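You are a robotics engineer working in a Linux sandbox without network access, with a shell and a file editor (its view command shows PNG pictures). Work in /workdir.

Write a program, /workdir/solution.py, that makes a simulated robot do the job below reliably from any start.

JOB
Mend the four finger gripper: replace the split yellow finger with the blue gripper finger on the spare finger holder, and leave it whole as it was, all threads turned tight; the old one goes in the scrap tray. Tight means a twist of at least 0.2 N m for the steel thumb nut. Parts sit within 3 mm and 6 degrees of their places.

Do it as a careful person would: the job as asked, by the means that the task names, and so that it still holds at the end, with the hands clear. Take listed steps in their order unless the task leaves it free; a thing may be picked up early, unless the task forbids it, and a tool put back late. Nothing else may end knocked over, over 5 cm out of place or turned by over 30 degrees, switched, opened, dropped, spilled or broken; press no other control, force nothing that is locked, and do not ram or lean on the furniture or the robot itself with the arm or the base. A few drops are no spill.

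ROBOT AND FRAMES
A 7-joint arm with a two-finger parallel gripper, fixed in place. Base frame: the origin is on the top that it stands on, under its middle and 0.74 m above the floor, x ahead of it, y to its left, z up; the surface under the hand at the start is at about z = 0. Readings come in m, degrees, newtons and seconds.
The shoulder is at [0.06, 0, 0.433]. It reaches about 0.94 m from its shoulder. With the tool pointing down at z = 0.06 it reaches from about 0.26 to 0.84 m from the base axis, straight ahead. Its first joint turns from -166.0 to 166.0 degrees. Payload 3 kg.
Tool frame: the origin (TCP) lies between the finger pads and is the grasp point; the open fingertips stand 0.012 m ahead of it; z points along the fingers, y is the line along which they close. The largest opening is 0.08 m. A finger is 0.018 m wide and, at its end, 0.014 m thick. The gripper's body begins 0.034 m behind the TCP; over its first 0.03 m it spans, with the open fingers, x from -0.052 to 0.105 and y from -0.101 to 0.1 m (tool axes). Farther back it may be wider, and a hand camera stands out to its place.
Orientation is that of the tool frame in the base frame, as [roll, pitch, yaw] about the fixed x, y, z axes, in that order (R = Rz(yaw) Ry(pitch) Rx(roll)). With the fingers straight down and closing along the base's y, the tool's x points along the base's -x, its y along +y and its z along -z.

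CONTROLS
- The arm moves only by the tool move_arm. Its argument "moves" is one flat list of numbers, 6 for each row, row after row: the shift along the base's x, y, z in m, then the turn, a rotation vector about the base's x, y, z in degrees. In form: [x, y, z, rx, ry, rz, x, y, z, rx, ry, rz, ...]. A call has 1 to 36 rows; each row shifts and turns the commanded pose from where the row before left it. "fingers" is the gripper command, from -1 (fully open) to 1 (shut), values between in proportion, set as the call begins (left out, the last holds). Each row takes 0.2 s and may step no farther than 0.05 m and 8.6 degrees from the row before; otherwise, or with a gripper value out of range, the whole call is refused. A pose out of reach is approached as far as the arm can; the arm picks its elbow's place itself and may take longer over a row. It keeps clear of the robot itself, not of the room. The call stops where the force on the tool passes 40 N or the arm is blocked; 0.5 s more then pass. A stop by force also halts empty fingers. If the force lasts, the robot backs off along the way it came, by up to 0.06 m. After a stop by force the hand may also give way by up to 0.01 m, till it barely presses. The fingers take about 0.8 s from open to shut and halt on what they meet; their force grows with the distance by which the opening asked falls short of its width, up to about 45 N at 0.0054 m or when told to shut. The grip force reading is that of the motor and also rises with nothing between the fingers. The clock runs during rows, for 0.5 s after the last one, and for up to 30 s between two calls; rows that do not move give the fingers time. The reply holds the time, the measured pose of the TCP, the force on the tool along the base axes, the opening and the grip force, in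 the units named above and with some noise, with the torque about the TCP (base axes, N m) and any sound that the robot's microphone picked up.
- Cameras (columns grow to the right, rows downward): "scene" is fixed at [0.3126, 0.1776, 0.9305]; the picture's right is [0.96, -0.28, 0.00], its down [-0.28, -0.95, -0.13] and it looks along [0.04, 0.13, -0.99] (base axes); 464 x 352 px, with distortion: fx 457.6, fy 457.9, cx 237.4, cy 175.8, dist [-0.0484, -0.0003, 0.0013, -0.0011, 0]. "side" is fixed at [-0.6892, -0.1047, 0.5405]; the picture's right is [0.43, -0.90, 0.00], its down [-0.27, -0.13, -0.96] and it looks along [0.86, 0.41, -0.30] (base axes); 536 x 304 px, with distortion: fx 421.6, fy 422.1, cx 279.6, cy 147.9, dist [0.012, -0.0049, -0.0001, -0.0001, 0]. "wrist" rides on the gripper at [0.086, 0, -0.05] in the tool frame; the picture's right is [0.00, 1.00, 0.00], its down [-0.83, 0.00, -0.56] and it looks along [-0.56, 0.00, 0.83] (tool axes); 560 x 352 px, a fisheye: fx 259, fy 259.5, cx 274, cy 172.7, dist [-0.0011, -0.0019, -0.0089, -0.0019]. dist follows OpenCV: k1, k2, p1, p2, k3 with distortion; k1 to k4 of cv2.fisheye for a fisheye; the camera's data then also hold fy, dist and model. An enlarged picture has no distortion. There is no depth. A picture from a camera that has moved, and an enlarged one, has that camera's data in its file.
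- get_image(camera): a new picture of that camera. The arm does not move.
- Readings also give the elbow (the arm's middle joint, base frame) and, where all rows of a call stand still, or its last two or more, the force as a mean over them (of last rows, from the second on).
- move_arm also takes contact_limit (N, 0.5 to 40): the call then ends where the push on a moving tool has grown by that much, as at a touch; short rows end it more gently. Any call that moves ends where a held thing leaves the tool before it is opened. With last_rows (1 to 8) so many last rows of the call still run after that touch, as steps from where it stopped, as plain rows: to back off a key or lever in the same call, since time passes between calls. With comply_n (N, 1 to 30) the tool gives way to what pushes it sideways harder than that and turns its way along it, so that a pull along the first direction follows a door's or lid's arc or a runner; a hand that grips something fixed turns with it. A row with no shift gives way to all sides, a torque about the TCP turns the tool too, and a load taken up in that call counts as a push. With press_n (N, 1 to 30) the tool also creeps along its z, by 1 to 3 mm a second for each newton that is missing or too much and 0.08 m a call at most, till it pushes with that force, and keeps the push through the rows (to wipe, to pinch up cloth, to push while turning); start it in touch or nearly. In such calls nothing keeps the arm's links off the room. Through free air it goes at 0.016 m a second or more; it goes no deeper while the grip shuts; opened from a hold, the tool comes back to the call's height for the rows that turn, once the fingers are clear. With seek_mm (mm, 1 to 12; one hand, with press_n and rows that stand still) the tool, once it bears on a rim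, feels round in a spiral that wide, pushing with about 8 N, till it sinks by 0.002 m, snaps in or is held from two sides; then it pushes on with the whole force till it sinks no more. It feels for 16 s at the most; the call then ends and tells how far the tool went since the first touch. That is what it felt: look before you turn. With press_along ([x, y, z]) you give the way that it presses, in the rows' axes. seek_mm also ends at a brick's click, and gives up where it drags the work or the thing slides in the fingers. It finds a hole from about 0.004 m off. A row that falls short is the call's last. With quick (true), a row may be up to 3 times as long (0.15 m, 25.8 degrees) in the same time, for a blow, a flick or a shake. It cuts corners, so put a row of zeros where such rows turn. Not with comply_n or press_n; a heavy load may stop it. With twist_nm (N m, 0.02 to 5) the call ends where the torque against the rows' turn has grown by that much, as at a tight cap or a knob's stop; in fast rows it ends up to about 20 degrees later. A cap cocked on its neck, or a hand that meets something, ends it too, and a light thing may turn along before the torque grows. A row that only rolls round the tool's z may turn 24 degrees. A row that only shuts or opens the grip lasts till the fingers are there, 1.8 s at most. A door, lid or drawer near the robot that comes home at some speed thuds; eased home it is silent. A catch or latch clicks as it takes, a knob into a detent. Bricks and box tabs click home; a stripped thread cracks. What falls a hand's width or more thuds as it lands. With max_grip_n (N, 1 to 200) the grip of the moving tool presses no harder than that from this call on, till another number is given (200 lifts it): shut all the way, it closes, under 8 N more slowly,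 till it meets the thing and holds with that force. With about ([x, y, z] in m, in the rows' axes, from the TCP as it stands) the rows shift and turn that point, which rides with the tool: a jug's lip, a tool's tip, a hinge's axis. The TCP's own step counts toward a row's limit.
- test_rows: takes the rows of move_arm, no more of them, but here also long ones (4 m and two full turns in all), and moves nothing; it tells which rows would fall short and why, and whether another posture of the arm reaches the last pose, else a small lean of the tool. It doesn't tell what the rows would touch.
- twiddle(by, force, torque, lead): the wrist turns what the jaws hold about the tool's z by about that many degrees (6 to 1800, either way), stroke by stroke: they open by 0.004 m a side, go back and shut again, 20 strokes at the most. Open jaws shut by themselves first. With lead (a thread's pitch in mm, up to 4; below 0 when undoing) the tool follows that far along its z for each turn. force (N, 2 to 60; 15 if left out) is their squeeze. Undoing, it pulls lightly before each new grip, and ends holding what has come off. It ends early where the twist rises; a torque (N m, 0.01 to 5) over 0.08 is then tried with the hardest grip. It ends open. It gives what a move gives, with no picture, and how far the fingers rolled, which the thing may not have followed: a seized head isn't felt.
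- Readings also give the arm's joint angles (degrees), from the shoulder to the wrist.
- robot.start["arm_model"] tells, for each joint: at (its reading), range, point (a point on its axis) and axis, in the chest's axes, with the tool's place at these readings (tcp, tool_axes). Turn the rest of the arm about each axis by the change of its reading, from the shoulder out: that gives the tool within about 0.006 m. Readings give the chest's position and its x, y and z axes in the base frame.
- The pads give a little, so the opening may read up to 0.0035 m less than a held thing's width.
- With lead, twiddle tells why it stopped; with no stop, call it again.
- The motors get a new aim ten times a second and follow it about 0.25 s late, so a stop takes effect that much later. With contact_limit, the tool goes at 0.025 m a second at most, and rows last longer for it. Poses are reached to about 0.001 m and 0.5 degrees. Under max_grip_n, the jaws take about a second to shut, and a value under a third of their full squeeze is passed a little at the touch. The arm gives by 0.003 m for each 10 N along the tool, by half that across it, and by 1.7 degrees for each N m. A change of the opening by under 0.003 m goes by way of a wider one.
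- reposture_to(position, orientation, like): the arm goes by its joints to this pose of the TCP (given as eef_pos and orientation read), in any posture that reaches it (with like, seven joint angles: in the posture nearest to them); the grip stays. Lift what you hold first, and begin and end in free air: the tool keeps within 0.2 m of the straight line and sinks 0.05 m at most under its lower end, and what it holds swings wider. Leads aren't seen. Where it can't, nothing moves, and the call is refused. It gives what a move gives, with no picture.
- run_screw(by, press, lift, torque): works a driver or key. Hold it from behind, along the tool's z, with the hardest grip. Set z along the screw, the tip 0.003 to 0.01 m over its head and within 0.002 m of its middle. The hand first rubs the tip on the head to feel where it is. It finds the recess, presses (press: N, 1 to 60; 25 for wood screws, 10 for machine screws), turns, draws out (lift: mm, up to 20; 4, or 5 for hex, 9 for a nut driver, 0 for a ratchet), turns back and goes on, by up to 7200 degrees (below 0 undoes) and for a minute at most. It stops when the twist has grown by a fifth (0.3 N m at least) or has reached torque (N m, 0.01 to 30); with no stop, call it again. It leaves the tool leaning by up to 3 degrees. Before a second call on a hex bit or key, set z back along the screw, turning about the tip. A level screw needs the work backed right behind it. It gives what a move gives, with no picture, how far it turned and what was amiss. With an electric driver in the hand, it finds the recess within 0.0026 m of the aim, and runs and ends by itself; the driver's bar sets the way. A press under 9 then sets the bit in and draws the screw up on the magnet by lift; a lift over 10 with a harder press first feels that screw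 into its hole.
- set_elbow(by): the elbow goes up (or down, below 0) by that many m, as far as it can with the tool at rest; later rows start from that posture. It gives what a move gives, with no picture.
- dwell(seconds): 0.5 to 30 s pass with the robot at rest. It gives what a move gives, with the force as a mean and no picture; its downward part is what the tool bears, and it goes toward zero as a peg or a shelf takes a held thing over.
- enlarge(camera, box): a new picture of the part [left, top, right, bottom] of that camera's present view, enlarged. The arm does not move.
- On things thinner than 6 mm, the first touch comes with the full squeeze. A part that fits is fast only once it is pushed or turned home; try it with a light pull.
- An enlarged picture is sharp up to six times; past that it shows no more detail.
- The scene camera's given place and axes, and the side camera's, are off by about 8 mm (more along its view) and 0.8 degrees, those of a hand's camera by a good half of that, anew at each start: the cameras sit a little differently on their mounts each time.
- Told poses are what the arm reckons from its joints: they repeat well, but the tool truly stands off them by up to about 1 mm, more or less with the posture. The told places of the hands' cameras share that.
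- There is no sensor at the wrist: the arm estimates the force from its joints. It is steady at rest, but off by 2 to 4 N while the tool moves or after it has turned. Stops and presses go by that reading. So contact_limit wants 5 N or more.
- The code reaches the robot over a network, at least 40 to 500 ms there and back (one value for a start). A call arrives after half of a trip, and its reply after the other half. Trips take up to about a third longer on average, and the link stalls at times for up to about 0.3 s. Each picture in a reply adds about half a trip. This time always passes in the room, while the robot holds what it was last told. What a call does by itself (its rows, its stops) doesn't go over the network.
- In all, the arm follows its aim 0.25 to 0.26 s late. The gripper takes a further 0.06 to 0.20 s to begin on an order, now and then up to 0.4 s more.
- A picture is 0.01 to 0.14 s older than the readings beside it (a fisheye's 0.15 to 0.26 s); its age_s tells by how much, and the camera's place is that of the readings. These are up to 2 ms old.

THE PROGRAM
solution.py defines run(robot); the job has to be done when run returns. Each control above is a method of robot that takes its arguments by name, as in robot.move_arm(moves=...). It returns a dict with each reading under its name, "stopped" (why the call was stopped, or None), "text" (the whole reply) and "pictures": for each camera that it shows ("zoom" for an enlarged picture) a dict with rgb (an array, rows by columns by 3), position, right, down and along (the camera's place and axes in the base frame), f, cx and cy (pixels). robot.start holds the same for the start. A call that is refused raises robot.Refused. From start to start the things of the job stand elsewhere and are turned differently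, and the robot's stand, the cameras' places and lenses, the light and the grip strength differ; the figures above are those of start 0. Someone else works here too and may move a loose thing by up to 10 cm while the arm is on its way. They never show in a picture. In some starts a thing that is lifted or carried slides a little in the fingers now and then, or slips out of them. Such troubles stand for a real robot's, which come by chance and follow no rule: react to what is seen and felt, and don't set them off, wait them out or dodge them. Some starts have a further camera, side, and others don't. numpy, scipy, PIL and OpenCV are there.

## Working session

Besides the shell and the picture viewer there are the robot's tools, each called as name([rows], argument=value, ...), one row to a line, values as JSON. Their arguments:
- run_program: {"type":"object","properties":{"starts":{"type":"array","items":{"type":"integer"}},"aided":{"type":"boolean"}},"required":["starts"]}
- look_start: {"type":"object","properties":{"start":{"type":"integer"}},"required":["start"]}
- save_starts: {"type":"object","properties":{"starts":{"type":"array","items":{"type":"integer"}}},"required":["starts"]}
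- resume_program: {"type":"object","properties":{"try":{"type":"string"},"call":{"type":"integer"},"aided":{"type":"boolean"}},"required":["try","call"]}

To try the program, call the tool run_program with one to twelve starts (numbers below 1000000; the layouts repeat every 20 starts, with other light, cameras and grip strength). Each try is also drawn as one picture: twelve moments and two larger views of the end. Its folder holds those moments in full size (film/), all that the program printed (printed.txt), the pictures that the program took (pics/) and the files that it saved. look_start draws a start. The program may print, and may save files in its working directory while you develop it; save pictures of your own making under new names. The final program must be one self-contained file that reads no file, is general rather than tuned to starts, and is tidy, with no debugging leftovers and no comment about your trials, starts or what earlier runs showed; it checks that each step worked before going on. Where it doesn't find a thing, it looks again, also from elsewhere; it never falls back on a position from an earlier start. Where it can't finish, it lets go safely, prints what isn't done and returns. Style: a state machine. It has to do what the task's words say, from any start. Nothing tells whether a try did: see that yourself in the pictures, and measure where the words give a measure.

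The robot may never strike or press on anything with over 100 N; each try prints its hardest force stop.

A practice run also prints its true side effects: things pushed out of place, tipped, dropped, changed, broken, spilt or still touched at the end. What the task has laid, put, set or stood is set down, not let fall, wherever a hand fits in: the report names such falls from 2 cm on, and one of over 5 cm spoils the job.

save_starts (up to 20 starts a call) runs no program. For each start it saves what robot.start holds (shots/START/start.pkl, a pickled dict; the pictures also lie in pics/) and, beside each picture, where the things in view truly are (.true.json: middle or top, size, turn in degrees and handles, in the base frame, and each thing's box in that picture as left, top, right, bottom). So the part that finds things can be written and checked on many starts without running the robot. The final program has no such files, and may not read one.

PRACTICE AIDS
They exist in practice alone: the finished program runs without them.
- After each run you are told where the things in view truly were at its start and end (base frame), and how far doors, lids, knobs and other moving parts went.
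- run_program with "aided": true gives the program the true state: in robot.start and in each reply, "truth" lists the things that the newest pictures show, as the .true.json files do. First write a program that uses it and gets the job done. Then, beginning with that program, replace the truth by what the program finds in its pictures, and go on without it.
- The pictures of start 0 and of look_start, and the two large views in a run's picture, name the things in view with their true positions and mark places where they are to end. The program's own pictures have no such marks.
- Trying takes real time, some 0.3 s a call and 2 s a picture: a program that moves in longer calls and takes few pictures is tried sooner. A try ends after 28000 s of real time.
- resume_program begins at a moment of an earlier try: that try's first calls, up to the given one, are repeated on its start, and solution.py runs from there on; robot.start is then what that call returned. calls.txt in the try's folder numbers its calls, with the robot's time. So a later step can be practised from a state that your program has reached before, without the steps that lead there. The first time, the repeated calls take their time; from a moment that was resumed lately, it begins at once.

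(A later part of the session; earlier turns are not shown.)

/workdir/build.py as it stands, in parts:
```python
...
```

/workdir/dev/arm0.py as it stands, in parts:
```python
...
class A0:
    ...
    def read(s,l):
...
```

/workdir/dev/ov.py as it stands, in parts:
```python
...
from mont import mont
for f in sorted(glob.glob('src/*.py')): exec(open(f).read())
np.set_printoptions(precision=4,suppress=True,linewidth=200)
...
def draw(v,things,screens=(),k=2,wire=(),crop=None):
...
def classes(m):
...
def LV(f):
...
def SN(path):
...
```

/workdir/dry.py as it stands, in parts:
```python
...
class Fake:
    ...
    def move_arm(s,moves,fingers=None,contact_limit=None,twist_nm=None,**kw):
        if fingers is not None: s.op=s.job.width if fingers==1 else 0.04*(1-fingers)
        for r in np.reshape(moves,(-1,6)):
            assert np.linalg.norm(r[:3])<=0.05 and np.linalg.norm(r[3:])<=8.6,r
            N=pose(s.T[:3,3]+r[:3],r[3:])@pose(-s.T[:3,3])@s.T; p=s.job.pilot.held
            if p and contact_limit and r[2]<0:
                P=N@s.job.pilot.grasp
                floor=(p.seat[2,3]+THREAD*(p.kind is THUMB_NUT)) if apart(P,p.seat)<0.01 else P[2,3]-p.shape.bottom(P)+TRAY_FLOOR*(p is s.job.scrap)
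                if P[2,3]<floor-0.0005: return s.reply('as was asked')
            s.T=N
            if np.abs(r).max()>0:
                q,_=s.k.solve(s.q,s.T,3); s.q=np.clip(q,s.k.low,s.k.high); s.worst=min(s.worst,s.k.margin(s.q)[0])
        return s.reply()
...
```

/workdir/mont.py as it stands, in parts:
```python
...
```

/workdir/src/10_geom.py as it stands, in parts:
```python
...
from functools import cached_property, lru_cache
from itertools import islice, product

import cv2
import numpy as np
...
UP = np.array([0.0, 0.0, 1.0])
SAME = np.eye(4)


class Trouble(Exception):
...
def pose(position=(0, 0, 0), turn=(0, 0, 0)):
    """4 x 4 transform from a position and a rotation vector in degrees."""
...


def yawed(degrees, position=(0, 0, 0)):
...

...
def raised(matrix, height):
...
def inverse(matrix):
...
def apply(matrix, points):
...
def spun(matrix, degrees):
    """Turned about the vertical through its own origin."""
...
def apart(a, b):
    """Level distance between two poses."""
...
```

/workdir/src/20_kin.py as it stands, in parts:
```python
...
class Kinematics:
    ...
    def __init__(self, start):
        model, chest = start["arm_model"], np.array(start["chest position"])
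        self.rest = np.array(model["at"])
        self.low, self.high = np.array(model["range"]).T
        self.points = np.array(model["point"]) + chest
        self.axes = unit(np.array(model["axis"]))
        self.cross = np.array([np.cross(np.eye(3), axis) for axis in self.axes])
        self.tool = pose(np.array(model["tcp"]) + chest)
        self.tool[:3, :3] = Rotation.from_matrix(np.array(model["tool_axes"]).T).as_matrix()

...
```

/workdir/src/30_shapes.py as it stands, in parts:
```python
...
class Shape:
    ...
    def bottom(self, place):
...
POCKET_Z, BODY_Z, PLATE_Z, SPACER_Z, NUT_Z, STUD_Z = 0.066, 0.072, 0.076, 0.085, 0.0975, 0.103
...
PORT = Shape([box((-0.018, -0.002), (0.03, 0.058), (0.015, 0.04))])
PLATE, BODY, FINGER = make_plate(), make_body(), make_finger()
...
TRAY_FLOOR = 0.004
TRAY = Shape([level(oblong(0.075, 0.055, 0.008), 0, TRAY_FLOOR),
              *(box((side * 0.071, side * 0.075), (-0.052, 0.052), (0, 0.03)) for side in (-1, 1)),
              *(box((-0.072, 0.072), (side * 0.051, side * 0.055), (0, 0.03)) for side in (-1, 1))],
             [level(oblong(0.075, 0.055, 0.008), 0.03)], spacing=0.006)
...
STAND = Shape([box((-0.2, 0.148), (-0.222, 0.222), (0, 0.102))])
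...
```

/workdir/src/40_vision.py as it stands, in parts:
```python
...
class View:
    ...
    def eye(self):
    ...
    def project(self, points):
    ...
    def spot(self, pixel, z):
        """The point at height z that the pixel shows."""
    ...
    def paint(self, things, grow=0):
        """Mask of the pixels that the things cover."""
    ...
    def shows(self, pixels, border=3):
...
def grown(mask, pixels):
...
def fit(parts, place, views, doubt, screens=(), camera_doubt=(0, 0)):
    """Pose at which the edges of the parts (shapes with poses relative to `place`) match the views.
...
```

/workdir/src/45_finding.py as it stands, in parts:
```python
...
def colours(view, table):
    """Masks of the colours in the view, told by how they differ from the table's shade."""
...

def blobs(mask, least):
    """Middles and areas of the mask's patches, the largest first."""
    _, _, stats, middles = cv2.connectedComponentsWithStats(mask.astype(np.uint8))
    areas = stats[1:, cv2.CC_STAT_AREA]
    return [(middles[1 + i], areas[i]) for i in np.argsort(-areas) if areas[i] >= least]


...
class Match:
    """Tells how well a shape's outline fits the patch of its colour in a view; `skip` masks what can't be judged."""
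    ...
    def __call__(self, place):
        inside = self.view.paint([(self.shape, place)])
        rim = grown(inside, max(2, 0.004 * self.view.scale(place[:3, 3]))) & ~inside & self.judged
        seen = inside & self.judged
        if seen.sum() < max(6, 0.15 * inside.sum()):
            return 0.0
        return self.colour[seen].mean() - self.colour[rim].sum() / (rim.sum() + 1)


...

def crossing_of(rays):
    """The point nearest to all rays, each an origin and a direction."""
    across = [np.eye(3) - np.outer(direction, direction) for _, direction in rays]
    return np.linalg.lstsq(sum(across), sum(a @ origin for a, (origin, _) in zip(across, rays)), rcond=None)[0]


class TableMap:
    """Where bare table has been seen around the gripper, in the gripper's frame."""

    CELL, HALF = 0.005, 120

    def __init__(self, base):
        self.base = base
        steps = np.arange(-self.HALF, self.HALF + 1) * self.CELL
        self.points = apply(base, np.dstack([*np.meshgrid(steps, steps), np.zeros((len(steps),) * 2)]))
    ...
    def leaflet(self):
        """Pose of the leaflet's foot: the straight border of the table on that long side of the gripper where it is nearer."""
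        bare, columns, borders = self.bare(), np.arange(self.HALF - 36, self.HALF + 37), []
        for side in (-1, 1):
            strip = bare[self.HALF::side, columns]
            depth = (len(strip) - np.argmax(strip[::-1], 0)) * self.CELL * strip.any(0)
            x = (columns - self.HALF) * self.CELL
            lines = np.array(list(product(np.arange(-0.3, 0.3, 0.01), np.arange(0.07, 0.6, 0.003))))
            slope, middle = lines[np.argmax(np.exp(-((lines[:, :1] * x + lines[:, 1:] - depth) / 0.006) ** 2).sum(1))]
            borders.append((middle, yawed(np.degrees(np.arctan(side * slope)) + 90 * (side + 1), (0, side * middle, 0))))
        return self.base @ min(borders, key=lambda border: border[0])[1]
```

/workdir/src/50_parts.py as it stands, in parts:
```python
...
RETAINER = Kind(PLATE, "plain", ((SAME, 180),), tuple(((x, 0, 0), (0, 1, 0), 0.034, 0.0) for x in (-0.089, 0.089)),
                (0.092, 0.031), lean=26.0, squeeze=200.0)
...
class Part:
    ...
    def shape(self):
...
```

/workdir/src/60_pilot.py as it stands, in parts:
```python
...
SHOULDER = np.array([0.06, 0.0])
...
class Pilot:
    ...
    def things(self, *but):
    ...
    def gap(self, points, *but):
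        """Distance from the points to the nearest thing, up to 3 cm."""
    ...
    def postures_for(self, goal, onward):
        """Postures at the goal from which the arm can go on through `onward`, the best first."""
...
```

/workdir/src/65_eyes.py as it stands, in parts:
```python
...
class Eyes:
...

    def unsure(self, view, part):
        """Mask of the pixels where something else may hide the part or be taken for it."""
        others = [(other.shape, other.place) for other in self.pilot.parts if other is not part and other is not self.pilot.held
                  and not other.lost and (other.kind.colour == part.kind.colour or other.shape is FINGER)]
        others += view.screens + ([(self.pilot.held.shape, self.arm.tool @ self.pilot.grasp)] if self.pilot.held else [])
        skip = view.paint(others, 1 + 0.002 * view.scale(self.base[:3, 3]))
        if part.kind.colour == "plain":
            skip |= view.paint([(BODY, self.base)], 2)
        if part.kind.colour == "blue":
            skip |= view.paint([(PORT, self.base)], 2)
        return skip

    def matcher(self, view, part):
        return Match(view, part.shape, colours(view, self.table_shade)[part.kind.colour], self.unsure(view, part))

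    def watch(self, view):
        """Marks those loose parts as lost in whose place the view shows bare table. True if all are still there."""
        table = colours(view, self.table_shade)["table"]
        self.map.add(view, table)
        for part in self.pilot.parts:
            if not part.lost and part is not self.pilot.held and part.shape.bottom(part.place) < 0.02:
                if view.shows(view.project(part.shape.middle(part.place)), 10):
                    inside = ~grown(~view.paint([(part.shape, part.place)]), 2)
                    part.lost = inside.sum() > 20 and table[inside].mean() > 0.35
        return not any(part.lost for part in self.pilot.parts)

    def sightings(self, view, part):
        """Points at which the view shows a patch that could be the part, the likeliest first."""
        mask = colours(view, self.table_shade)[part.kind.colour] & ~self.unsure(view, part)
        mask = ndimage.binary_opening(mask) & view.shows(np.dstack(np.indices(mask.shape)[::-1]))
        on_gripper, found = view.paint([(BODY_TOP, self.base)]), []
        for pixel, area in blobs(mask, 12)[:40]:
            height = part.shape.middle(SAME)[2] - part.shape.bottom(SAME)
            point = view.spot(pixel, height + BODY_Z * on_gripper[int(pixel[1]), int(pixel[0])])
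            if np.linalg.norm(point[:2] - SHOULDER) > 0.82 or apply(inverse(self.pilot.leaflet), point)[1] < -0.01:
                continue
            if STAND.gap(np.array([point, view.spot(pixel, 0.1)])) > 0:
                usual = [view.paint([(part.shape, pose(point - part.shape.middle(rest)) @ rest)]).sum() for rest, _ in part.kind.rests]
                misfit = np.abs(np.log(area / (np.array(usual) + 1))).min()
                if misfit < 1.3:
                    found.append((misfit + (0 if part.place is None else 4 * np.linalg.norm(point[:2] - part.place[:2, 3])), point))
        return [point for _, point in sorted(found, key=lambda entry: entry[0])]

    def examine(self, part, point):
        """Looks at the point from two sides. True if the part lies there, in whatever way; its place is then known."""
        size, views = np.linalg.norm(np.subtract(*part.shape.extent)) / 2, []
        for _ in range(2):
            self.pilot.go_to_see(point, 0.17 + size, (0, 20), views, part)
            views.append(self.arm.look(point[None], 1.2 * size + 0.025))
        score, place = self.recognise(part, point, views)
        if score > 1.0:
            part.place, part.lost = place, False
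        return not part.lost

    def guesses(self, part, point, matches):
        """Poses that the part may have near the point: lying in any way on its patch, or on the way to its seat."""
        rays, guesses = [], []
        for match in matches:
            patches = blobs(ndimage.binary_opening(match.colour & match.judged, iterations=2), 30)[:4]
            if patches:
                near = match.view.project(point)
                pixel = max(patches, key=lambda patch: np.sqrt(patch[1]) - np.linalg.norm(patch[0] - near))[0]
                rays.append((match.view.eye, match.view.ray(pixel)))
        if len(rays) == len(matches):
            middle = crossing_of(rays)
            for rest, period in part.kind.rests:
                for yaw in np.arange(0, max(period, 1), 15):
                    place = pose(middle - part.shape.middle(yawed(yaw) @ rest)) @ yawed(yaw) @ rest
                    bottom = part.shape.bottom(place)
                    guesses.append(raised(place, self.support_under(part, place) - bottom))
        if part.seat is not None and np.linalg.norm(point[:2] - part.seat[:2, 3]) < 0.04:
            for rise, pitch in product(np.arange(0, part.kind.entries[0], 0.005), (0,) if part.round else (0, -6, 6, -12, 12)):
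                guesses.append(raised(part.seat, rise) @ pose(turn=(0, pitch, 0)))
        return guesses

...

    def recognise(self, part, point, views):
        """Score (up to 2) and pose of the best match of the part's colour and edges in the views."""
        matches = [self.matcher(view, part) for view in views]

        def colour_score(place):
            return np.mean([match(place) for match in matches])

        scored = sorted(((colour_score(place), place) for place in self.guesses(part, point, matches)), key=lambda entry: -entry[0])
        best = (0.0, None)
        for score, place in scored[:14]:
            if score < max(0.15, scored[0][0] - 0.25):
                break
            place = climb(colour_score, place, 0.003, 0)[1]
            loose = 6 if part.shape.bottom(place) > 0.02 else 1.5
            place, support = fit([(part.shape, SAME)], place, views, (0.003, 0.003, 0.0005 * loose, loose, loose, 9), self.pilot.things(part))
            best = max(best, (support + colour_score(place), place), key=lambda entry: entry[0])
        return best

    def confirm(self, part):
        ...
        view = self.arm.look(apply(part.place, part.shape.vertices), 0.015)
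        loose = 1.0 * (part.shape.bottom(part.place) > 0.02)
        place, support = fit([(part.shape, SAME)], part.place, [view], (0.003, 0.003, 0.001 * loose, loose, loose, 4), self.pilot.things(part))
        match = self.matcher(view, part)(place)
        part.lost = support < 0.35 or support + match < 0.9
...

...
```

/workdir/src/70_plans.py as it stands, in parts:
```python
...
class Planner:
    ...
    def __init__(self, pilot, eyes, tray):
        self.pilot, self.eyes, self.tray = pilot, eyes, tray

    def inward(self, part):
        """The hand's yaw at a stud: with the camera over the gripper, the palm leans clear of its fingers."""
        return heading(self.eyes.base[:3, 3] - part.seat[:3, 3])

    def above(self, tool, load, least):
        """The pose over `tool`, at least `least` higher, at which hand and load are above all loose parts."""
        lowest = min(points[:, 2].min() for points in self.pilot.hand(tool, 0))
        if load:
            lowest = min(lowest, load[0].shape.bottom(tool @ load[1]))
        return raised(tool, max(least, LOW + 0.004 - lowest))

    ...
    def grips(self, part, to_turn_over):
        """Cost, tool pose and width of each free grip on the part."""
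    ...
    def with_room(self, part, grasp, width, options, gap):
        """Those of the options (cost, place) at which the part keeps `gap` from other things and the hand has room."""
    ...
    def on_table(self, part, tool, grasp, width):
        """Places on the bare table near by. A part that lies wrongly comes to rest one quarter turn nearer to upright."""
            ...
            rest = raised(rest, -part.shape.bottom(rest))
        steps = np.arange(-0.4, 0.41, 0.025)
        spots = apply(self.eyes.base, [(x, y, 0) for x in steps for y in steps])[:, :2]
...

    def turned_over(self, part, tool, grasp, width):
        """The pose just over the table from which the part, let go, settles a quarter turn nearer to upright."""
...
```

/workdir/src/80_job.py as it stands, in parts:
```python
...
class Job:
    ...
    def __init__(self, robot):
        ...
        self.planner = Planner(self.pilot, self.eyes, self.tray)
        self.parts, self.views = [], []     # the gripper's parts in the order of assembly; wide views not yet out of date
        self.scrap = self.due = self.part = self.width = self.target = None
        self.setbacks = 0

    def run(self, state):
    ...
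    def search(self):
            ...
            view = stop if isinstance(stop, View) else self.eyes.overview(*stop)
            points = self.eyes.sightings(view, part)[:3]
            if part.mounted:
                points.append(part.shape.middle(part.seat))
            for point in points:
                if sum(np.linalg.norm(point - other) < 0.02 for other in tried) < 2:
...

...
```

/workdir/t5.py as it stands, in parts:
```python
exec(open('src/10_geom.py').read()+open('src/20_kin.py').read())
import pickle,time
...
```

View /workdir/v/a.png

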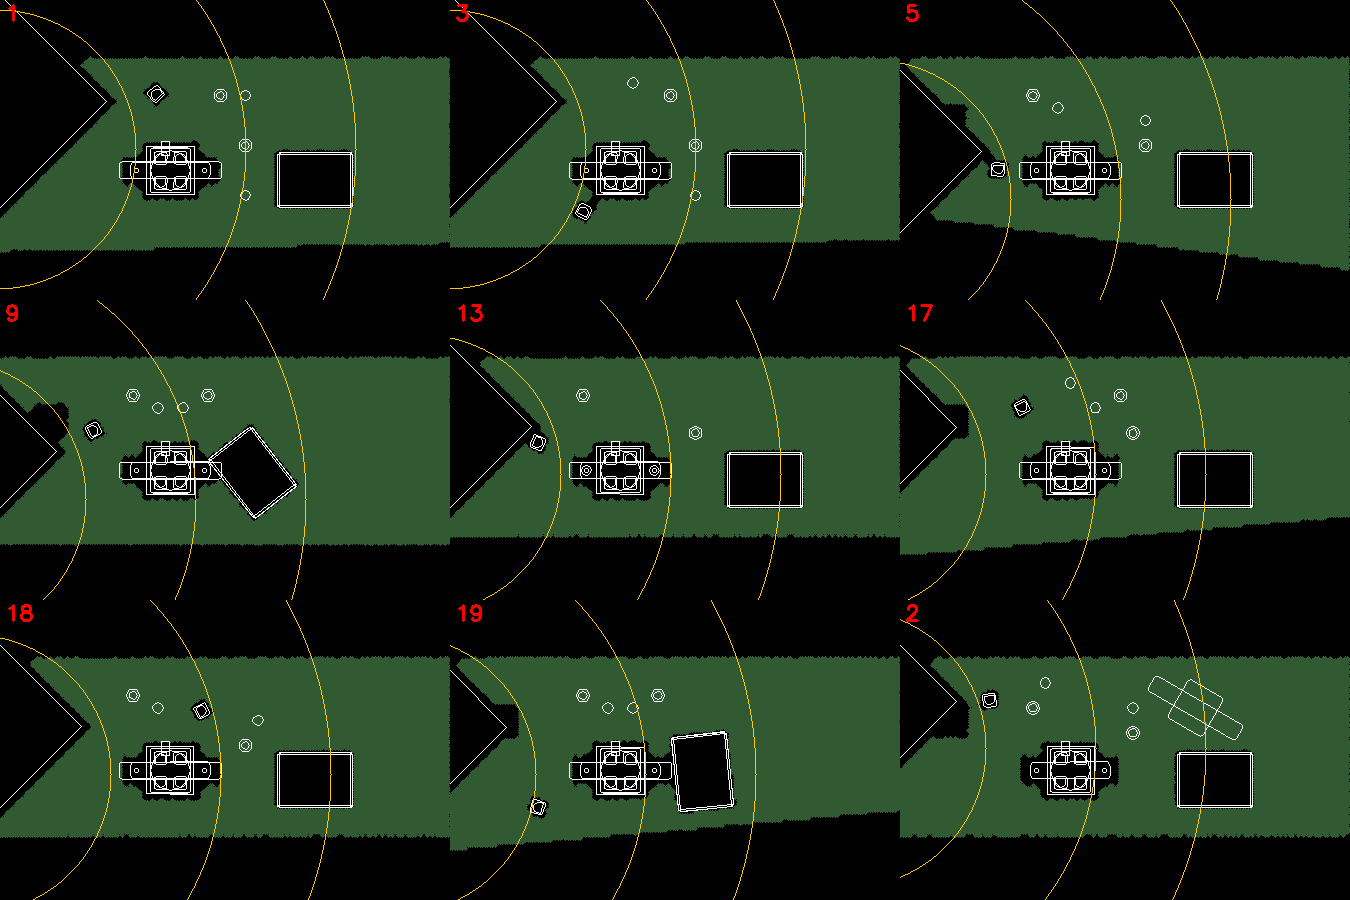

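```bash
cd /workdir && python3 - <<'E'
s=open('src/70_plans.py').read()
s=s.replace('''        self.pilot, self.eyes, self.tray = pilot, eyes, tray
''','''        self.pilot, self.eyes, self.tray = pilot, eyes, tray
        self.kept = None        # place on the table that is kept free for the plate

    def keep_room_for(self, plate):
        for _, tool, width in self.grips(plate, False):
            grasp = inverse(tool) @ plate.place
            for _, place in islice(self.on_table(plate, tool, grasp, width), 20):
                put = place @ inverse(grasp)
                if len(self.pilot.postures_for(raised(put, 0.12), [put])):
                    self.kept = place
                    return
''')
a=s.index("        steps = np.arange(-0.4, 0.41, 0.025)"); b=s.index("    def turned_over")
s=s[:a]+'''        steps = np.arange(-0.4, 0.41, 0.02)
        spots = apply(self.eyes.base, [(x, y, 0) for x in steps for y in steps])
        costs = 7 * np.linalg.norm(spots[:, :2] - held[:2, 3], axis=1)
        costs += 12 * np.maximum(0, 0.12 - np.linalg.norm(spots - self.tray.place[:3, 3], axis=1))
        if part.shape is FINGER:
            costs += 30 * np.maximum(0, 0.18 - np.linalg.norm(spots - self.eyes.base[:3, 3], axis=1))
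        if self.kept is not None and part.kind is not RETAINER:
            costs += 5 * (np.abs(apply(inverse(self.kept), spots)[:, :2]) < (0.14, 0.085)).all(1)
        options = []
        for spin in (0, 30, -30, 60, -60, 90, -90):
            place = pose((*-rest[:2, 3], 0)) @ spun(rest, spin)
            room = self.eyes.map.room(apply(place, part.shape.vertices[::3]) + spots[:, None]).min(1)
            reach = np.linalg.norm(spots[:, :2] + (place @ inverse(grasp))[:2, 3] - SHOULDER, axis=1)
            total = costs + abs(spin) / 90 + 30 * np.maximum(0, 0.05 - room) + 15 * np.maximum(0, np.abs(reach - 0.5) - 0.12)
            options += [(total[i], pose(spots[i]) @ place) for i in np.flatnonzero((room > 0.012) & (np.abs(reach - 0.52) < 0.24))]
        return self.with_room(part, grasp, width, options, 0.02)

'''+s[b:]
open('src/70_plans.py','w').write(s)
s=open('src/80_job.py').read()
s=s.replace('''        self.views = []
        self.due =''','''        self.views = []
        if self.planner.kept is None:
            self.planner.keep_room_for(next(part for part in self.parts if part.kind is RETAINER))
        self.due =''')
open('src/80_job.py','w').write(s)
s=open('src/20_kin.py').read()
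s=s.replace('''        self.points = np''','''        self.low[3] = max(self.low[3], 42)      # a straighter elbow leaves no reach in hand
        self.points = np''')
s=s.replace('''np.array(model["range"]).T''','''np.array(model["range"], float).T''')
open('src/20_kin.py','w').write(s)
E
sed -i 's/s.q=np.clip(q,s.k.low,s.k.high)/s.q=np.clip(q,s.k.low-[0,0,0,14,0,0,0],s.k.high)/' dry.py
cat > dryall.sh <<'E'
export OMP_NUM_THREADS=1 OPENBLAS_NUM_THREADS=1; timeout 560 python3 dry.py 1 2 3 4 5 6 7 8 9 10 > d1.txt 2>&1 & timeout 560 python3 dry.py 11 12 13 14 15 16 17 18 19 0 > d2.txt 2>&1; wait; cat d1.txt d2.txt | grep -v Done | sed 's/the arm has no way to get there/noway/g'
E
bash dryall.sh
```

```text
1 picks 12 reps 15 margin 4 cpu 70 [('reach', 'far thumb nut', 'noway')]
2 picks 12 reps 3 margin 7 cpu 24 []
3 picks 12 reps 21 margin 5 cpu 29 []
4 picks 12 reps 30 margin 5 cpu 73 [('reach', 'far thumb nut', 'noway')]
5 picks 12 reps 18 margin 6 cpu 25 []
6 picks 12 reps 15 margin 8 cpu 28 []
7 picks 12 reps 9 margin 7 cpu 31 []
8 picks 12 reps 9 margin 10 cpu 23 []
9 picks 12 reps 9 margin 3 cpu 27 []
10 picks 12 reps 15 margin 8 cpu 25 []
11 picks 12 reps 18 margin 5 cpu 70 [('reach', 'far thumb nut', 'noway')]
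12 picks 12 reps 27 margin 3 cpu 73 [('reach', 'far thumb nut', 'noway')]
13 picks 13 reps 18 margin 6 cpu 28 []
14 picks 12 reps 15 margin 7 cpu 101 [('carry', 'split yellow finger', 'noway'), ('reach', 'near thumb nut', 'noway')]
15 picks 12 reps 3 margin 10 cpu 23 []
16 picks 12 reps 12 margin 11 cpu 23 []
17 picks 12 reps 6 margin 11 cpu 24 []
18 picks 12 reps 3 margin 8 cpu 21 []
19 picks 12 reps 12 margin 7 cpu 26 []
0 picks 12 reps 18 margin 7 cpu 26 []
```

```bash
cd /workdir && python3 build.py "code=HALT=lambda job,name: name in('tighten','give_up') or job.setbacks>4"
```

```text
(no output)
```

run_program(starts=[2])

```text
start 2: the program ran to its end; ended at 1507 s after 556 calls; force stops 0; side effects: none; picture: runs/023_start2/film.png
truly, at the start (base frame, m): blue gripper finger middle [0.403, 0.318, 0.115], turned 135.0 degrees; blue gripper finger middle [0.193, 0.271, 0.049], turned -39.0 degrees; blue gripper finger middle [0.438, 0.283, 0.115], turned -45.0 degrees; blue gripper finger middle [0.41, 0.255, 0.115], turned -45.0 degrees; retainer plate middle [0.407, 0.286, 0.076], turned -135.0 degrees; red spacer middle [0.455, 0.334, 0.085], turned -135.0 degrees; red spacer middle [0.359, 0.238, 0.085], turned -135.0 degrees; steel thumb nut middle [0.455, 0.334, 0.097], turned -135.0 degrees; steel thumb nut middle [0.359, 0.238, 0.097], turned -135.0 degrees; split yellow finger middle [0.375, 0.29, 0.115], turned 135.0 degrees; mend scrap top [0.626, 0.477, 0.004], turned -135.0 degrees; spare finger holder middle [0.166, 0.187, 0.007], turned -135.0 degrees
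truly, at the end (base frame, m): blue gripper finger middle [0.403, 0.318, 0.115], turned 135.0 degrees; blue gripper finger middle [0.193, 0.271, 0.049], turned -39.0 degrees; blue gripper finger middle [0.438, 0.283, 0.115], turned -45.0 degrees; blue gripper finger middle [0.41, 0.255, 0.115], turned -45.0 degrees; retainer plate middle [0.407, 0.286, 0.076], turned -135.0 degrees; red spacer middle [0.455, 0.334, 0.085], turned -135.0 degrees; red spacer middle [0.359, 0.238, 0.085], turned -135.0 degrees; steel thumb nut middle [0.455, 0.334, 0.097], turned -135.0 degrees; steel thumb nut middle [0.359, 0.238, 0.097], turned -135.0 degrees; split yellow finger middle [0.375, 0.29, 0.115], turned 135.0 degrees; mend scrap top [0.626, 0.477, 0.004], turned -135.0 degrees; gripper leaflet middle [0.566, 0.142, 0.133], turned -143.0 degrees; scrap tray middle [0.626, 0.477, 0.015], turned -135.0 degrees; spare finger holder middle [0.166, 0.187, 0.007], turned -135.0 degrees; stock carton middle [0.831, 0.286, 0.035], turned -138.0 degrees; stock carton middle [0.875, 0.33, 0.025], turned -133.0 degrees
0.1  0.4]
[391 t1062 cpu96] search  
   recognise far thumb nut [397, 400] [612.8 393.5   7.5] 0.00 False
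   recognise far thumb nut [403, 406] [634.5 565.9   7.5] 0.00 False
   recognise far thumb nut [409, 413] [577.5 417.4   7.5] 0.00 False
   recognise far thumb nut [416, 419] [454.8 334.4  97.4] 1.70 [455.  334.5  98.5] yaw 45.4 tilt 2.6
[419 t1140 cpu99] reach far thumb nut 
   fit confirm [424] q 0.76 [-0.4  0.   0.7] [ 0.8 -0.   0.3]
[424 t1150 cpu100] search  
   recognise far thumb nut [430, 433] [605.5 395.5   7.5] 0.00 False
   recognise far thumb nut [436, 439] [573.6 421.6   7.5] 0.00 False
   recognise far thumb nut [442, 445] [617.6 551.9   7.5] 0.00 False
   recognise far thumb nut [448, 451] [454.8 334.4  97.4] 1.24 [454.5 334.2  98.9] yaw 43.6 tilt 3.4
[451 t1218 cpu104] reach far thumb nut 
   fit confirm [456] q 0.72 [-0.1  0.3  0.4] [ 0. -1. -1.]
[456 t1232 cpu106] search  
   recognise far thumb nut [462, 465] [612.4 395.4   7.5] 0.00 False
   recognise far thumb nut [468, 471] [550.3 481.1   7.5] 0.00 False
   recognise far thumb nut [474, 477] [602.9 537.3   7.5] 0.00 False
   recognise far thumb nut [480, 483] [454.8 334.4  97.4] 1.26 [454.5 334.3  98.7] yaw 43.8 tilt 2.4
[483 t1303 cpu110] reach far thumb nut 
   fit confirm [488] q 0.79 [-0.2  0.1  0.7] [ 0.  -0.8 -0.5]
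[488 t1316 cpu111] search  
   recognise far thumb nut [494, 497] [545.1 474.8   7.5] 0.00 False
   recognise far thumb nut [501, 505] [590.7 404.9   7.5] 0.00 False
   recognise far thumb nut [508, 511] [586.4 520.8   7.5] 0.00 False
   recognise far thumb nut [514, 518] [454.8 334.4  97.4] 1.27 [454.9 334.3  98.5] yaw 44.5 tilt 2.4
[518 t1407 cpu114] reach far thumb nut 
   fit confirm [523] q 0.68 [-0.5  0.1  0.8] [ 0.8 -0.5  0.3]
[523 t1419 cpu115] search  
   recognise far thumb nut [529, 532] [547.7 477.8   7.5] 0.00 False
   reposture [  32.   32.   11.   93.  -18.   40. -168.] True
   reposture [  73.  -17.  -24.  154. -146.  -16.  -29.] True
   reposture [  67.   22.  -20.  150. -141.  -12.  -30.] True
   recognise far thumb nut [538, 541] [180.  200.6   7.5] 0.00 False
   reposture [  50.  -18.  -14.  164. -111.  -26.   -4.] True
   reposture [ 44.  31.   2.  96. -38.  44. -80.] True
   reposture [ 45.  56.   4.  78. -33.  46. -80.] True
   recognise far thumb nut [547, 550] [586.2 520.2   7.5] 0.00 False
   recognise far thumb nut [553, 556] [454.8 334.4  97.4] 1.23 [454.7 334.5  98.4] yaw 45.7 tilt 2.8
[556 t1506 cpu124] give_up far thumb nut 
halted
```

```bash
cd /workdir && head -30 runs/023_start2/printed.txt && cat > t24.py <<'E'
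exec(open('dev/ov.py').read())
job=SN('runs/023_start2/s0419'); nut=job.part; v=LV('runs/023_start2/v0424.pkl'); e=job.eyes
m=e.matcher(v,nut); print('match',m(nut.place),m.judged.mean())
mont_=[draw(v,[(nut.shape,nut.place)],job.pilot.things(nut),k=1),classes(colours(v,e.table_shade))*(0.5+0.5*m.judged[...,None])]
cv2.imwrite('v/a.png',np.hstack(mont_).astype(np.uint8))
E
python3 t24.py
```

```text
[0 t0 cpu0] survey  
   fit calibrate [18, 21, 24, 27] q 0.90 [ 1.9  4.9 -0.1] [0. 0. 0.]
   fit calibrate [18, 21, 24, 27] q 0.89 [0. 0. 0.] [0.  0.  0.1]
[27 t59 cpu3] search  
   recognise scrap tray [30, 33] [620.5 464.2  15. ] 1.91 [626.  477.8   0.1] yaw 45.2 tilt 0.6
[33 t75 cpu4] search  
   recognise spare blue finger [36, 39] [195.9 270.   49. ] 1.70 [193.  271.    1.1] yaw -39.2 tilt 0.0
[39 t95 cpu9] reach far thumb nut 
   fit confirm [44] q 0.75 [0.1 0.2 1. ] [ 0.5 -0.4 -0.3]
[44 t108 cpu10] search  
   recognise far thumb nut [50, 53] [623.7 556.5   7.5] 0.00 False
   reposture [  46.   44.    5.   72.  -32.   56. -109.] True
   reposture [  66.  -26.  -24.  163. -146.   -7.    9.] True
   reposture [  59.   21.  -17.  151. -146.  -10.   10.] True
   recognise far thumb nut [59, 62] [179.9 200.4   7.5] 0.00 False
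   reposture [  27.  -17.    3.  158. -128.  -23.   41.] True
   reposture [ 34.   2.   6. 147.   8.   2. -67.] True
   reposture [ 31.  18.   7. 135.  -4.  27. -69.] True
   recognise far thumb nut [68, 71] [454.8 334.4  97.4] 1.29 [454.5 334.4  98.2] yaw 44.2 tilt 2.8
[71 t181 cpu23] reach far thumb nut 
   fit confirm [76] q 0.70 [0.1 0.4 0.6] [ 0.3 -0.8 -1.1]
[76 t194 cpu24] search  
   recognise far thumb nut [82, 85] [573.9 508.1   7.5] 0.00 False
   recognise far thumb nut [88, 92] [606.7 394.3   7.5] 0.00 False
   reposture [ 62.  29. -22. 101.  31.  40.  63.] True
   reposture [  13.  -11.    6.  151. -133.  -25. -174.] True
   reposture [   3.   26.   18.  158. -127.  -12. -175.] True
   recognise far thumb nut [98, 101] [179.1 200.3   7.5] 0.00 False
   reposture [  -8.  -23.   53.  154. -101.   -4.  -92.] True
   reposture [  33.   -1.    4.  141.   -9.   25. -173.] True
match 0.0 0.5055484693877551
```

View /workdir/v/a.png

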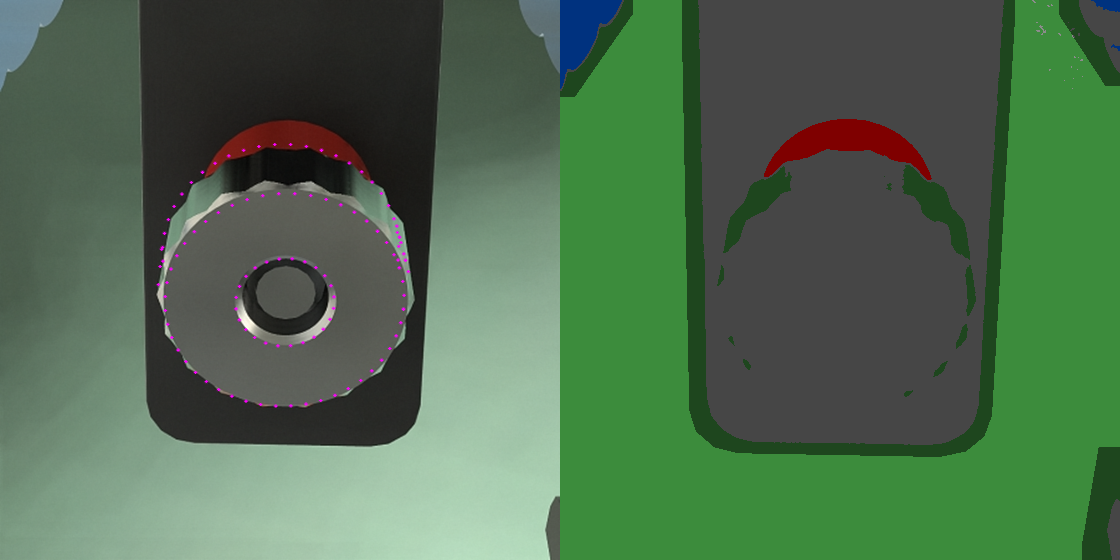

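```bash
cd /workdir && cat > t25.py <<'E'
exec(open('dev/ov.py').read())
d=sys.argv[1]; ims=[cv2.resize(LV(f'{d}/v{int(n):04d}.pkl').rgb[...,::-1].copy(),None,fx=1,fy=1) for n in sys.argv[2:]]
H=max(i.shape[0] for i in ims); ims=[cv2.copyMakeBorder(i,0,H-i.shape[0],0,560-i.shape[1],0) for i in ims]
while len(ims)%3: ims.append(ims[0]*0)
cv2.imwrite('v/a.png',np.vstack([np.hstack(ims[i:i+3]) for i in range(0,len(ims),3)]))
E
ls runs/023_start2/v00[0-4]*; python3 t25.py runs/023_start2 18 21 24 27 47 3
```

```text
runs/023_start2/v0003.pkl
runs/023_start2/v0006.pkl
runs/023_start2/v0009.pkl
runs/023_start2/v0012.pkl
runs/023_start2/v0015.pkl
runs/023_start2/v0018.pkl
runs/023_start2/v0021.pkl
runs/023_start2/v0024.pkl
runs/023_start2/v0027.pkl
runs/023_start2/v0030.pkl
runs/023_start2/v0033.pkl
runs/023_start2/v0036.pkl
runs/023_start2/v0039.pkl
runs/023_start2/v0043.pkl
runs/023_start2/v0044.pkl
runs/023_start2/v0047.pkl
```

View /workdir/v/a.png

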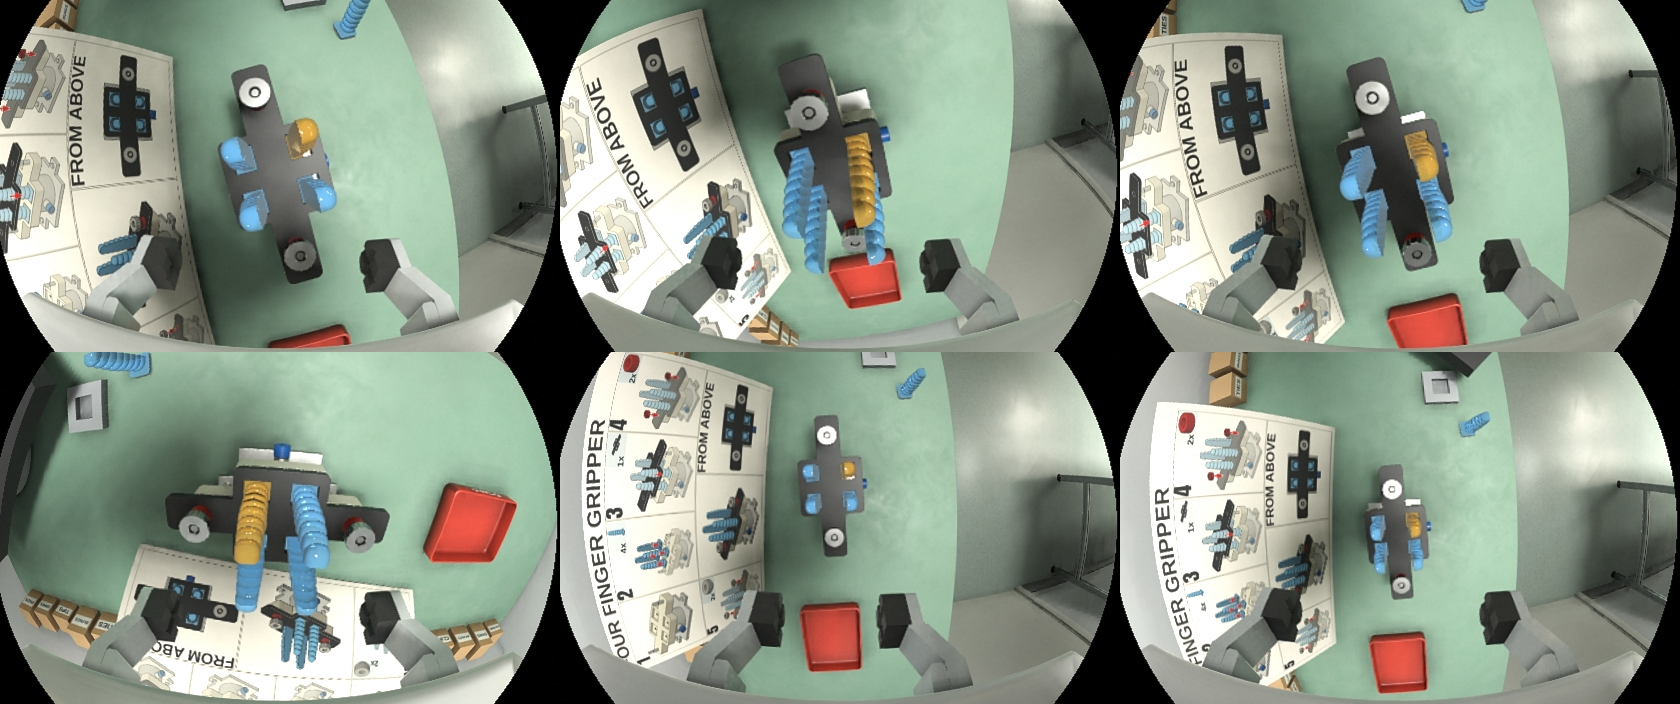

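```bash
cd /workdir && python3 - <<'E'
s=open('src/65_eyes.py').read()
a=s.index('    def unsure(self'); b=s.index('    def watch(self')
s=s[:a]+'''    def matcher(self, view, part):
        """The part's colour in the view, leaving out where something else may hide it or be taken for it."""
        masks, scale = colours(view, self.table_shade), view.scale(self.base[:3, 3] + BODY_Z * UP)
        known = [other for other in self.pilot.parts if other is not part and other is not self.pilot.held and not other.lost]
        alike = [(other.shape, other.place) for other in known if other.shape in (part.shape, FINGER)
                 or other.kind.colour == part.kind.colour and other.kind is not RETAINER]
        held = [(self.pilot.held.shape, self.arm.tool @ self.pilot.grasp)] if self.pilot.held else []
        colour, skip = masks[part.kind.colour], view.paint(alike + held + view.screens, 1 + 0.002 * scale)
        if part.kind.colour == "blue":
            skip |= view.paint([(PORT, self.base)], 2)
        if part.kind.colour == "plain":
            plate = view.paint([(PLATE, other.place) for other in known if other.kind is RETAINER])
            skip |= view.paint([(BODY, self.base)], 2) & ~plate | grown(plate, 2) & grown(~plate, 2)
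            colour = np.where(plate, (colour | masks["table"]) & highlights(view, 0.035 * scale), colour)
        return Match(view, part.shape, colour, skip)

'''+s[b:]
a=s.index('    def sightings(self'); b=s.index('    def examine(self')
s=s[:a]+'''    def resting(self, part, pixels):
        """All poses in which the part could rest with its middle at these pixels, each in its view."""
        places = []
        for support, (rest, period) in product((0.0, TRAY_FLOOR, 0.008, BODY_Z, 0.08), part.kind.rests):
            height = support + part.shape.middle(rest)[2] - part.shape.bottom(rest)
            middle = np.mean([view.spot(pixel, height) for view, pixel in pixels], 0)
            if abs(self.support_under(part, middle) - support) < 0.002 and STAND.gap(middle[None]) > 0:
                turned = [yawed(yaw) @ rest for yaw in np.arange(0, max(period, 1), 15)]
                places += [pose(middle - part.shape.middle(rest)) @ rest for rest in turned]
        return places

    def support_under(self, part, point):
        """Height of what lies beneath the point."""
        tops = [0.0]
        for shape, place in self.pilot.things(part):
            top = {BODY: BODY_Z, PLATE: 0.004, TRAY: TRAY_FLOOR}.get(shape)
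            if top and shape.gap(np.r_[apply(inverse(place), point)[:2], top - 0.001][None]) < 0:
                tops.append(place[2, 3] + top)
        return max(tops)

    def sightings(self, view, part):
        """Points at which the view shows a patch like the part, the likeliest first."""
        match, found = self.matcher(view, part), []
        mask = ndimage.binary_opening(match.colour & match.judged) & view.shows(np.dstack(np.indices(view.size[::-1])[::-1]))
        for pixel, area in blobs(mask, 12)[:30]:
            point = view.spot(pixel, 0.02)
            size = np.sqrt(area) / view.scale(point) / np.linalg.norm(np.subtract(*part.shape.extent))
            if 0.12 < size < 1 and np.linalg.norm(point[:2] - SHOULDER) < 0.85 and apply(inverse(self.pilot.leaflet), point)[1] > -0.01:
                score, place = max(((match(place), place) for place in self.resting(part, [(view, pixel)])), key=first, default=(0, None))
                if score > 0.25:
                    found.append(((0 if part.place is None else apart(place, part.place)) - score, part.shape.middle(place)))
        return [point for _, point in sorted(found, key=first)]

'''+s[b:]
a=s.index('    def guesses(self'); b=s.index('    def recognise(self')
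s=s[:a]+'''    def guesses(self, part, point, matches):
        """Poses that the part may have near the point: resting in any way on its patch, or on the way to its seat."""
        pixels = []
        for match in matches:
            patches = blobs(ndimage.binary_opening(match.colour & match.judged, iterations=2), 30)[:4]
            if patches:
                near = match.view.project(point)
                pixels.append((match.view, max(patches, key=lambda patch: np.sqrt(patch[1]) - np.linalg.norm(patch[0] - near))[0]))
        guesses = self.resting(part, pixels) if pixels else []
        if part.seat is not None and np.linalg.norm(point[:2] - part.seat[:2, 3]) < 0.04:
            for rise, pitch in product(np.arange(0, part.kind.entries[0], 0.005), (0,) if part.round else (0, -6, 6, -12, 12)):
                guesses.append(raised(part.seat, rise) @ pose(turn=(0, pitch, 0)))
        return guesses

'''+s[b:]
s=s.replace('''        loose = 1.0 * (part.shape.bottom(part.place) > 0.02)
        place, support = fit([(part.shape, SAME)], part.place, [view], (0.003, 0.003, 0.001 * loose, loose, loose, 4), self.pilot.things(part))
''','''        doubt = (0.003, 0.003, 0, 0, 0, 4)
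        if part.mounted:
            doubt = (0.0005, 0.0005, 0.003, 0.3, 0.3, 0) if part.round else (0.001, 0.001, 0.002, 1, 1, 2)
        place, support = fit([(part.shape, SAME)], part.place, [view], doubt, self.pilot.things(part))
''')
s=s.replace("key=lambda entry: entry[0]","key=first")
open('src/65_eyes.py','w').write(s)

s=open('src/45_finding.py').read()
s=s.replace('''def blobs(mask, least):''','''def highlights(view, width):
    """Mask of the patches, narrower than `width` pixels, that are lighter than what is around them."""
    grey = cv2.GaussianBlur(view.rgb.mean(2).astype(np.float32), (0, 0), 0.8)
    return grey > 1.3 * cv2.morphologyEx(grey, cv2.MORPH_OPEN, np.ones((int(width) | 1,) * 2, np.uint8)) + 8


def blobs(mask, least):''')
s=s.replace('''        if seen.sum() < max(6, 0.15 * inside.sum()):
            return 0.0
''','''        if seen.sum() < max(6, 0.15 * inside.sum()):
            return 0.24
''')
a=s.index('def crossing_of'); b=s.index('class TableMap')
s=s[:a]+s[b:]
s=s.replace("key=lambda border: border[0]","key=first")
open('src/45_finding.py','w').write(s)
import glob,re
for f in glob.glob('src/*.py'):
    s=open(f).read()
    s=re.sub(r"key=lambda (\w+): \1\[0\]\)",r"key=first)",s); s=re.sub(r"key=lambda (\w+): \1\[0\],",r"key=first,",s)
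    open(f,'w').write(s)
s=open('src/10_geom.py').read()
s=s.replace("from itertools import islice, product\n","from itertools import islice, product\nfrom operator import itemgetter\n").replace("SAME = np.eye(4)\n","SAME = np.eye(4)\nfirst = itemgetter(0)\n")
open('src/10_geom.py','w').write(s)
s=open('src/80_job.py').read()
s=s.replace('''            points = self.eyes.sightings(view, part)[:3]
            if part.mounted:
                points.append(part.shape.middle(part.seat))
''','''            points = [part.shape.middle(part.seat)] * bool(part.mounted) + self.eyes.sightings(view, part)[:3]
''')
open('src/80_job.py','w').write(s)
E
grep -n "first" src/*.py | grep -v "key=first" | cut -c1-170
```

```text
src/10_geom.py:17:first = itemgetter(0)
src/40_vision.py:190:            reach = first = max(finest, 1.2 * np.percentile(np.linalg.norm(answer, axis=1), 90))
src/40_vision.py:199:            change = best_shift(contrast, answer * reach / first, reach) * reach / first
src/45_finding.py:6:    """A first guess at the table's shade in this view."""
src/45_finding.py:26:    """Middles and areas of the mask's patches, the largest first."""
src/55_arm.py:31:        for first in range(0, len(rows), 36):
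src/55_arm.py:32:            reply = self.robot.move_arm(moves=np.ravel(rows[first:first + 36]).tolist(), **options)
src/60_pilot.py:128:        """Postures at the goal from which the arm can go on through `onward`, the best first."""
src/60_pilot.py:148:        """Goes to the first of the choices (cost, goal, onward poses, ...) that the arm can manage, and returns that choice.
src/65_eyes.py:35:    def map_bench(self, base, first):
src/65_eyes.py:37:        views = [first] + [self.overview(apply(base, (x, y, 0)), turn) for x, y, turn in
src/65_eyes.py:110:        """Points at which the view shows a patch like the part, the likeliest first."""
src/70_plans.py:21:    """Lists ways to grip a part and to put it down, each with a cost, the cheapest first."""
src/80_job.py:86:        """Decides what comes next: the lowest part that is not in order, or first whatever holds it down."""
src/80_job.py:103:        """Looks for a lost part, first where it was and then all round."""
```

```bash
cd /workdir && sed -i 's/key=first/key=HEAD/g; s/^first = itemgetter(0)/HEAD = itemgetter(0)/' src/*.py && python3 t24.py && python3 build.py snap=runs/023_start2/s0039_choose "code=HALT=lambda job,name: name in('tighten','give_up') or job.setbacks>2 or (job.part and job.part.tries>3)" 2>&1 | tail -1; ls runs/023_start2/s0039*
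```

```text
match 0.7929894016858597 0.9396843112244898
runs/023_start2/s0039_choose.snap 39 choose
runs/023_start2/s0039_choose.snap
runs/023_start2/s0039_reach.snap
```

resume_program(try="023_start2", call=39)

```text
start 2: the program ran to its end; ended at 535 s after 173 calls; force stops 0; side effects: mend nut0 is still touched; picture: runs/024_start2/film.png
truly, at the start (base frame, m): blue gripper finger middle [0.403, 0.318, 0.115], turned 135.0 degrees; blue gripper finger middle [0.193, 0.271, 0.049], turned -39.0 degrees; blue gripper finger middle [0.438, 0.283, 0.115], turned -45.0 degrees; blue gripper finger middle [0.41, 0.255, 0.115], turned -45.0 degrees; retainer plate middle [0.407, 0.286, 0.076], turned -135.0 degrees; red spacer middle [0.455, 0.334, 0.085], turned -135.0 degrees; red spacer middle [0.359, 0.238, 0.085], turned -135.0 degrees; steel thumb nut middle [0.455, 0.334, 0.097], turned -135.0 degrees; steel thumb nut middle [0.359, 0.238, 0.097], turned -135.0 degrees; split yellow finger middle [0.375, 0.29, 0.115], turned 135.0 degrees; mend scrap top [0.626, 0.477, 0.004], turned -135.0 degrees; spare finger holder middle [0.166, 0.187, 0.007], turned -135.0 degrees
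truly, at the end (base frame, m): blue gripper finger middle [0.403, 0.318, 0.115], turned 135.0 degrees; blue gripper finger middle [0.193, 0.271, 0.049], turned -39.0 degrees; blue gripper finger middle [0.438, 0.283, 0.115], turned -45.0 degrees; blue gripper finger middle [0.41, 0.255, 0.115], turned -45.0 degrees; retainer plate middle [0.407, 0.286, 0.076], turned -135.0 degrees; red spacer middle [0.454, 0.335, 0.085], turned -135.0 degrees; red spacer middle [0.359, 0.238, 0.085], turned -135.0 degrees; steel thumb nut middle [0.455, 0.334, 0.105], turned 78.0 degrees; steel thumb nut middle [0.359, 0.238, 0.097], turned -135.0 degrees; split yellow finger middle [0.374, 0.29, 0.115], turned 135.0 degrees; mend scrap top [0.626, 0.477, 0.004], turned -135.0 degrees; gripper leaflet middle [0.566, 0.142, 0.133], turned -143.0 degrees; scrap tray middle [0.626, 0.477, 0.015], turned -135.0 degrees; spare finger holder middle [0.166, 0.187, 0.007], turned -135.0 degrees; stock carton middle [0.831, 0.286, 0.035], turned -138.0 degrees; stock carton middle [0.875, 0.33, 0.025], turned -133.0 degrees
[39 t0 cpu1] reach far thumb nut 
   fit confirm [44] q 0.79 [-0.2 -0.1  1.7] [ 0. -0.  0.]
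[46 t113 cpu2] loosen far thumb nut 
[153 t401 cpu3] lift far thumb nut 
lift: the far thumb nut does not come free
[156 t406 cpu3] recover far thumb nut 
[158 t413 cpu3] search  
   recognise far thumb nut [164, 167] [454.8 334.4  97.4] 1.56 [454.7 334.7 106. ] yaw 46.8 tilt 2.7
[167 t432 cpu4] reach far thumb nut 
   fit confirm [172] q 0.87 [-0.2 -0.3  0.8] [-0.  -0.1  0. ]
[174 t449 cpu5] loosen far thumb nut 
[181 t466 cpu5] lift far thumb nut 
lift: the far thumb nut does not come free
[184 t470 cpu5] recover far thumb nut 
[186 t478 cpu5] search  
   recognise far thumb nut [192, 195] [454.8 334.4  97.4] 1.57 [454.8 334.5 106.2] yaw 46.0 tilt 2.8
[195 t497 cpu6] reach far thumb nut 
   fit confirm [200] q 0.88 [-0.2 -0.3  0.6] [-0.  -0.1 -0. ]
[202 t513 cpu7] loosen far thumb nut 
[209 t530 cpu7] lift far thumb nut 
lift: the far thumb nut does not come free
[212 t535 cpu7] recover far thumb nut 
halted
```

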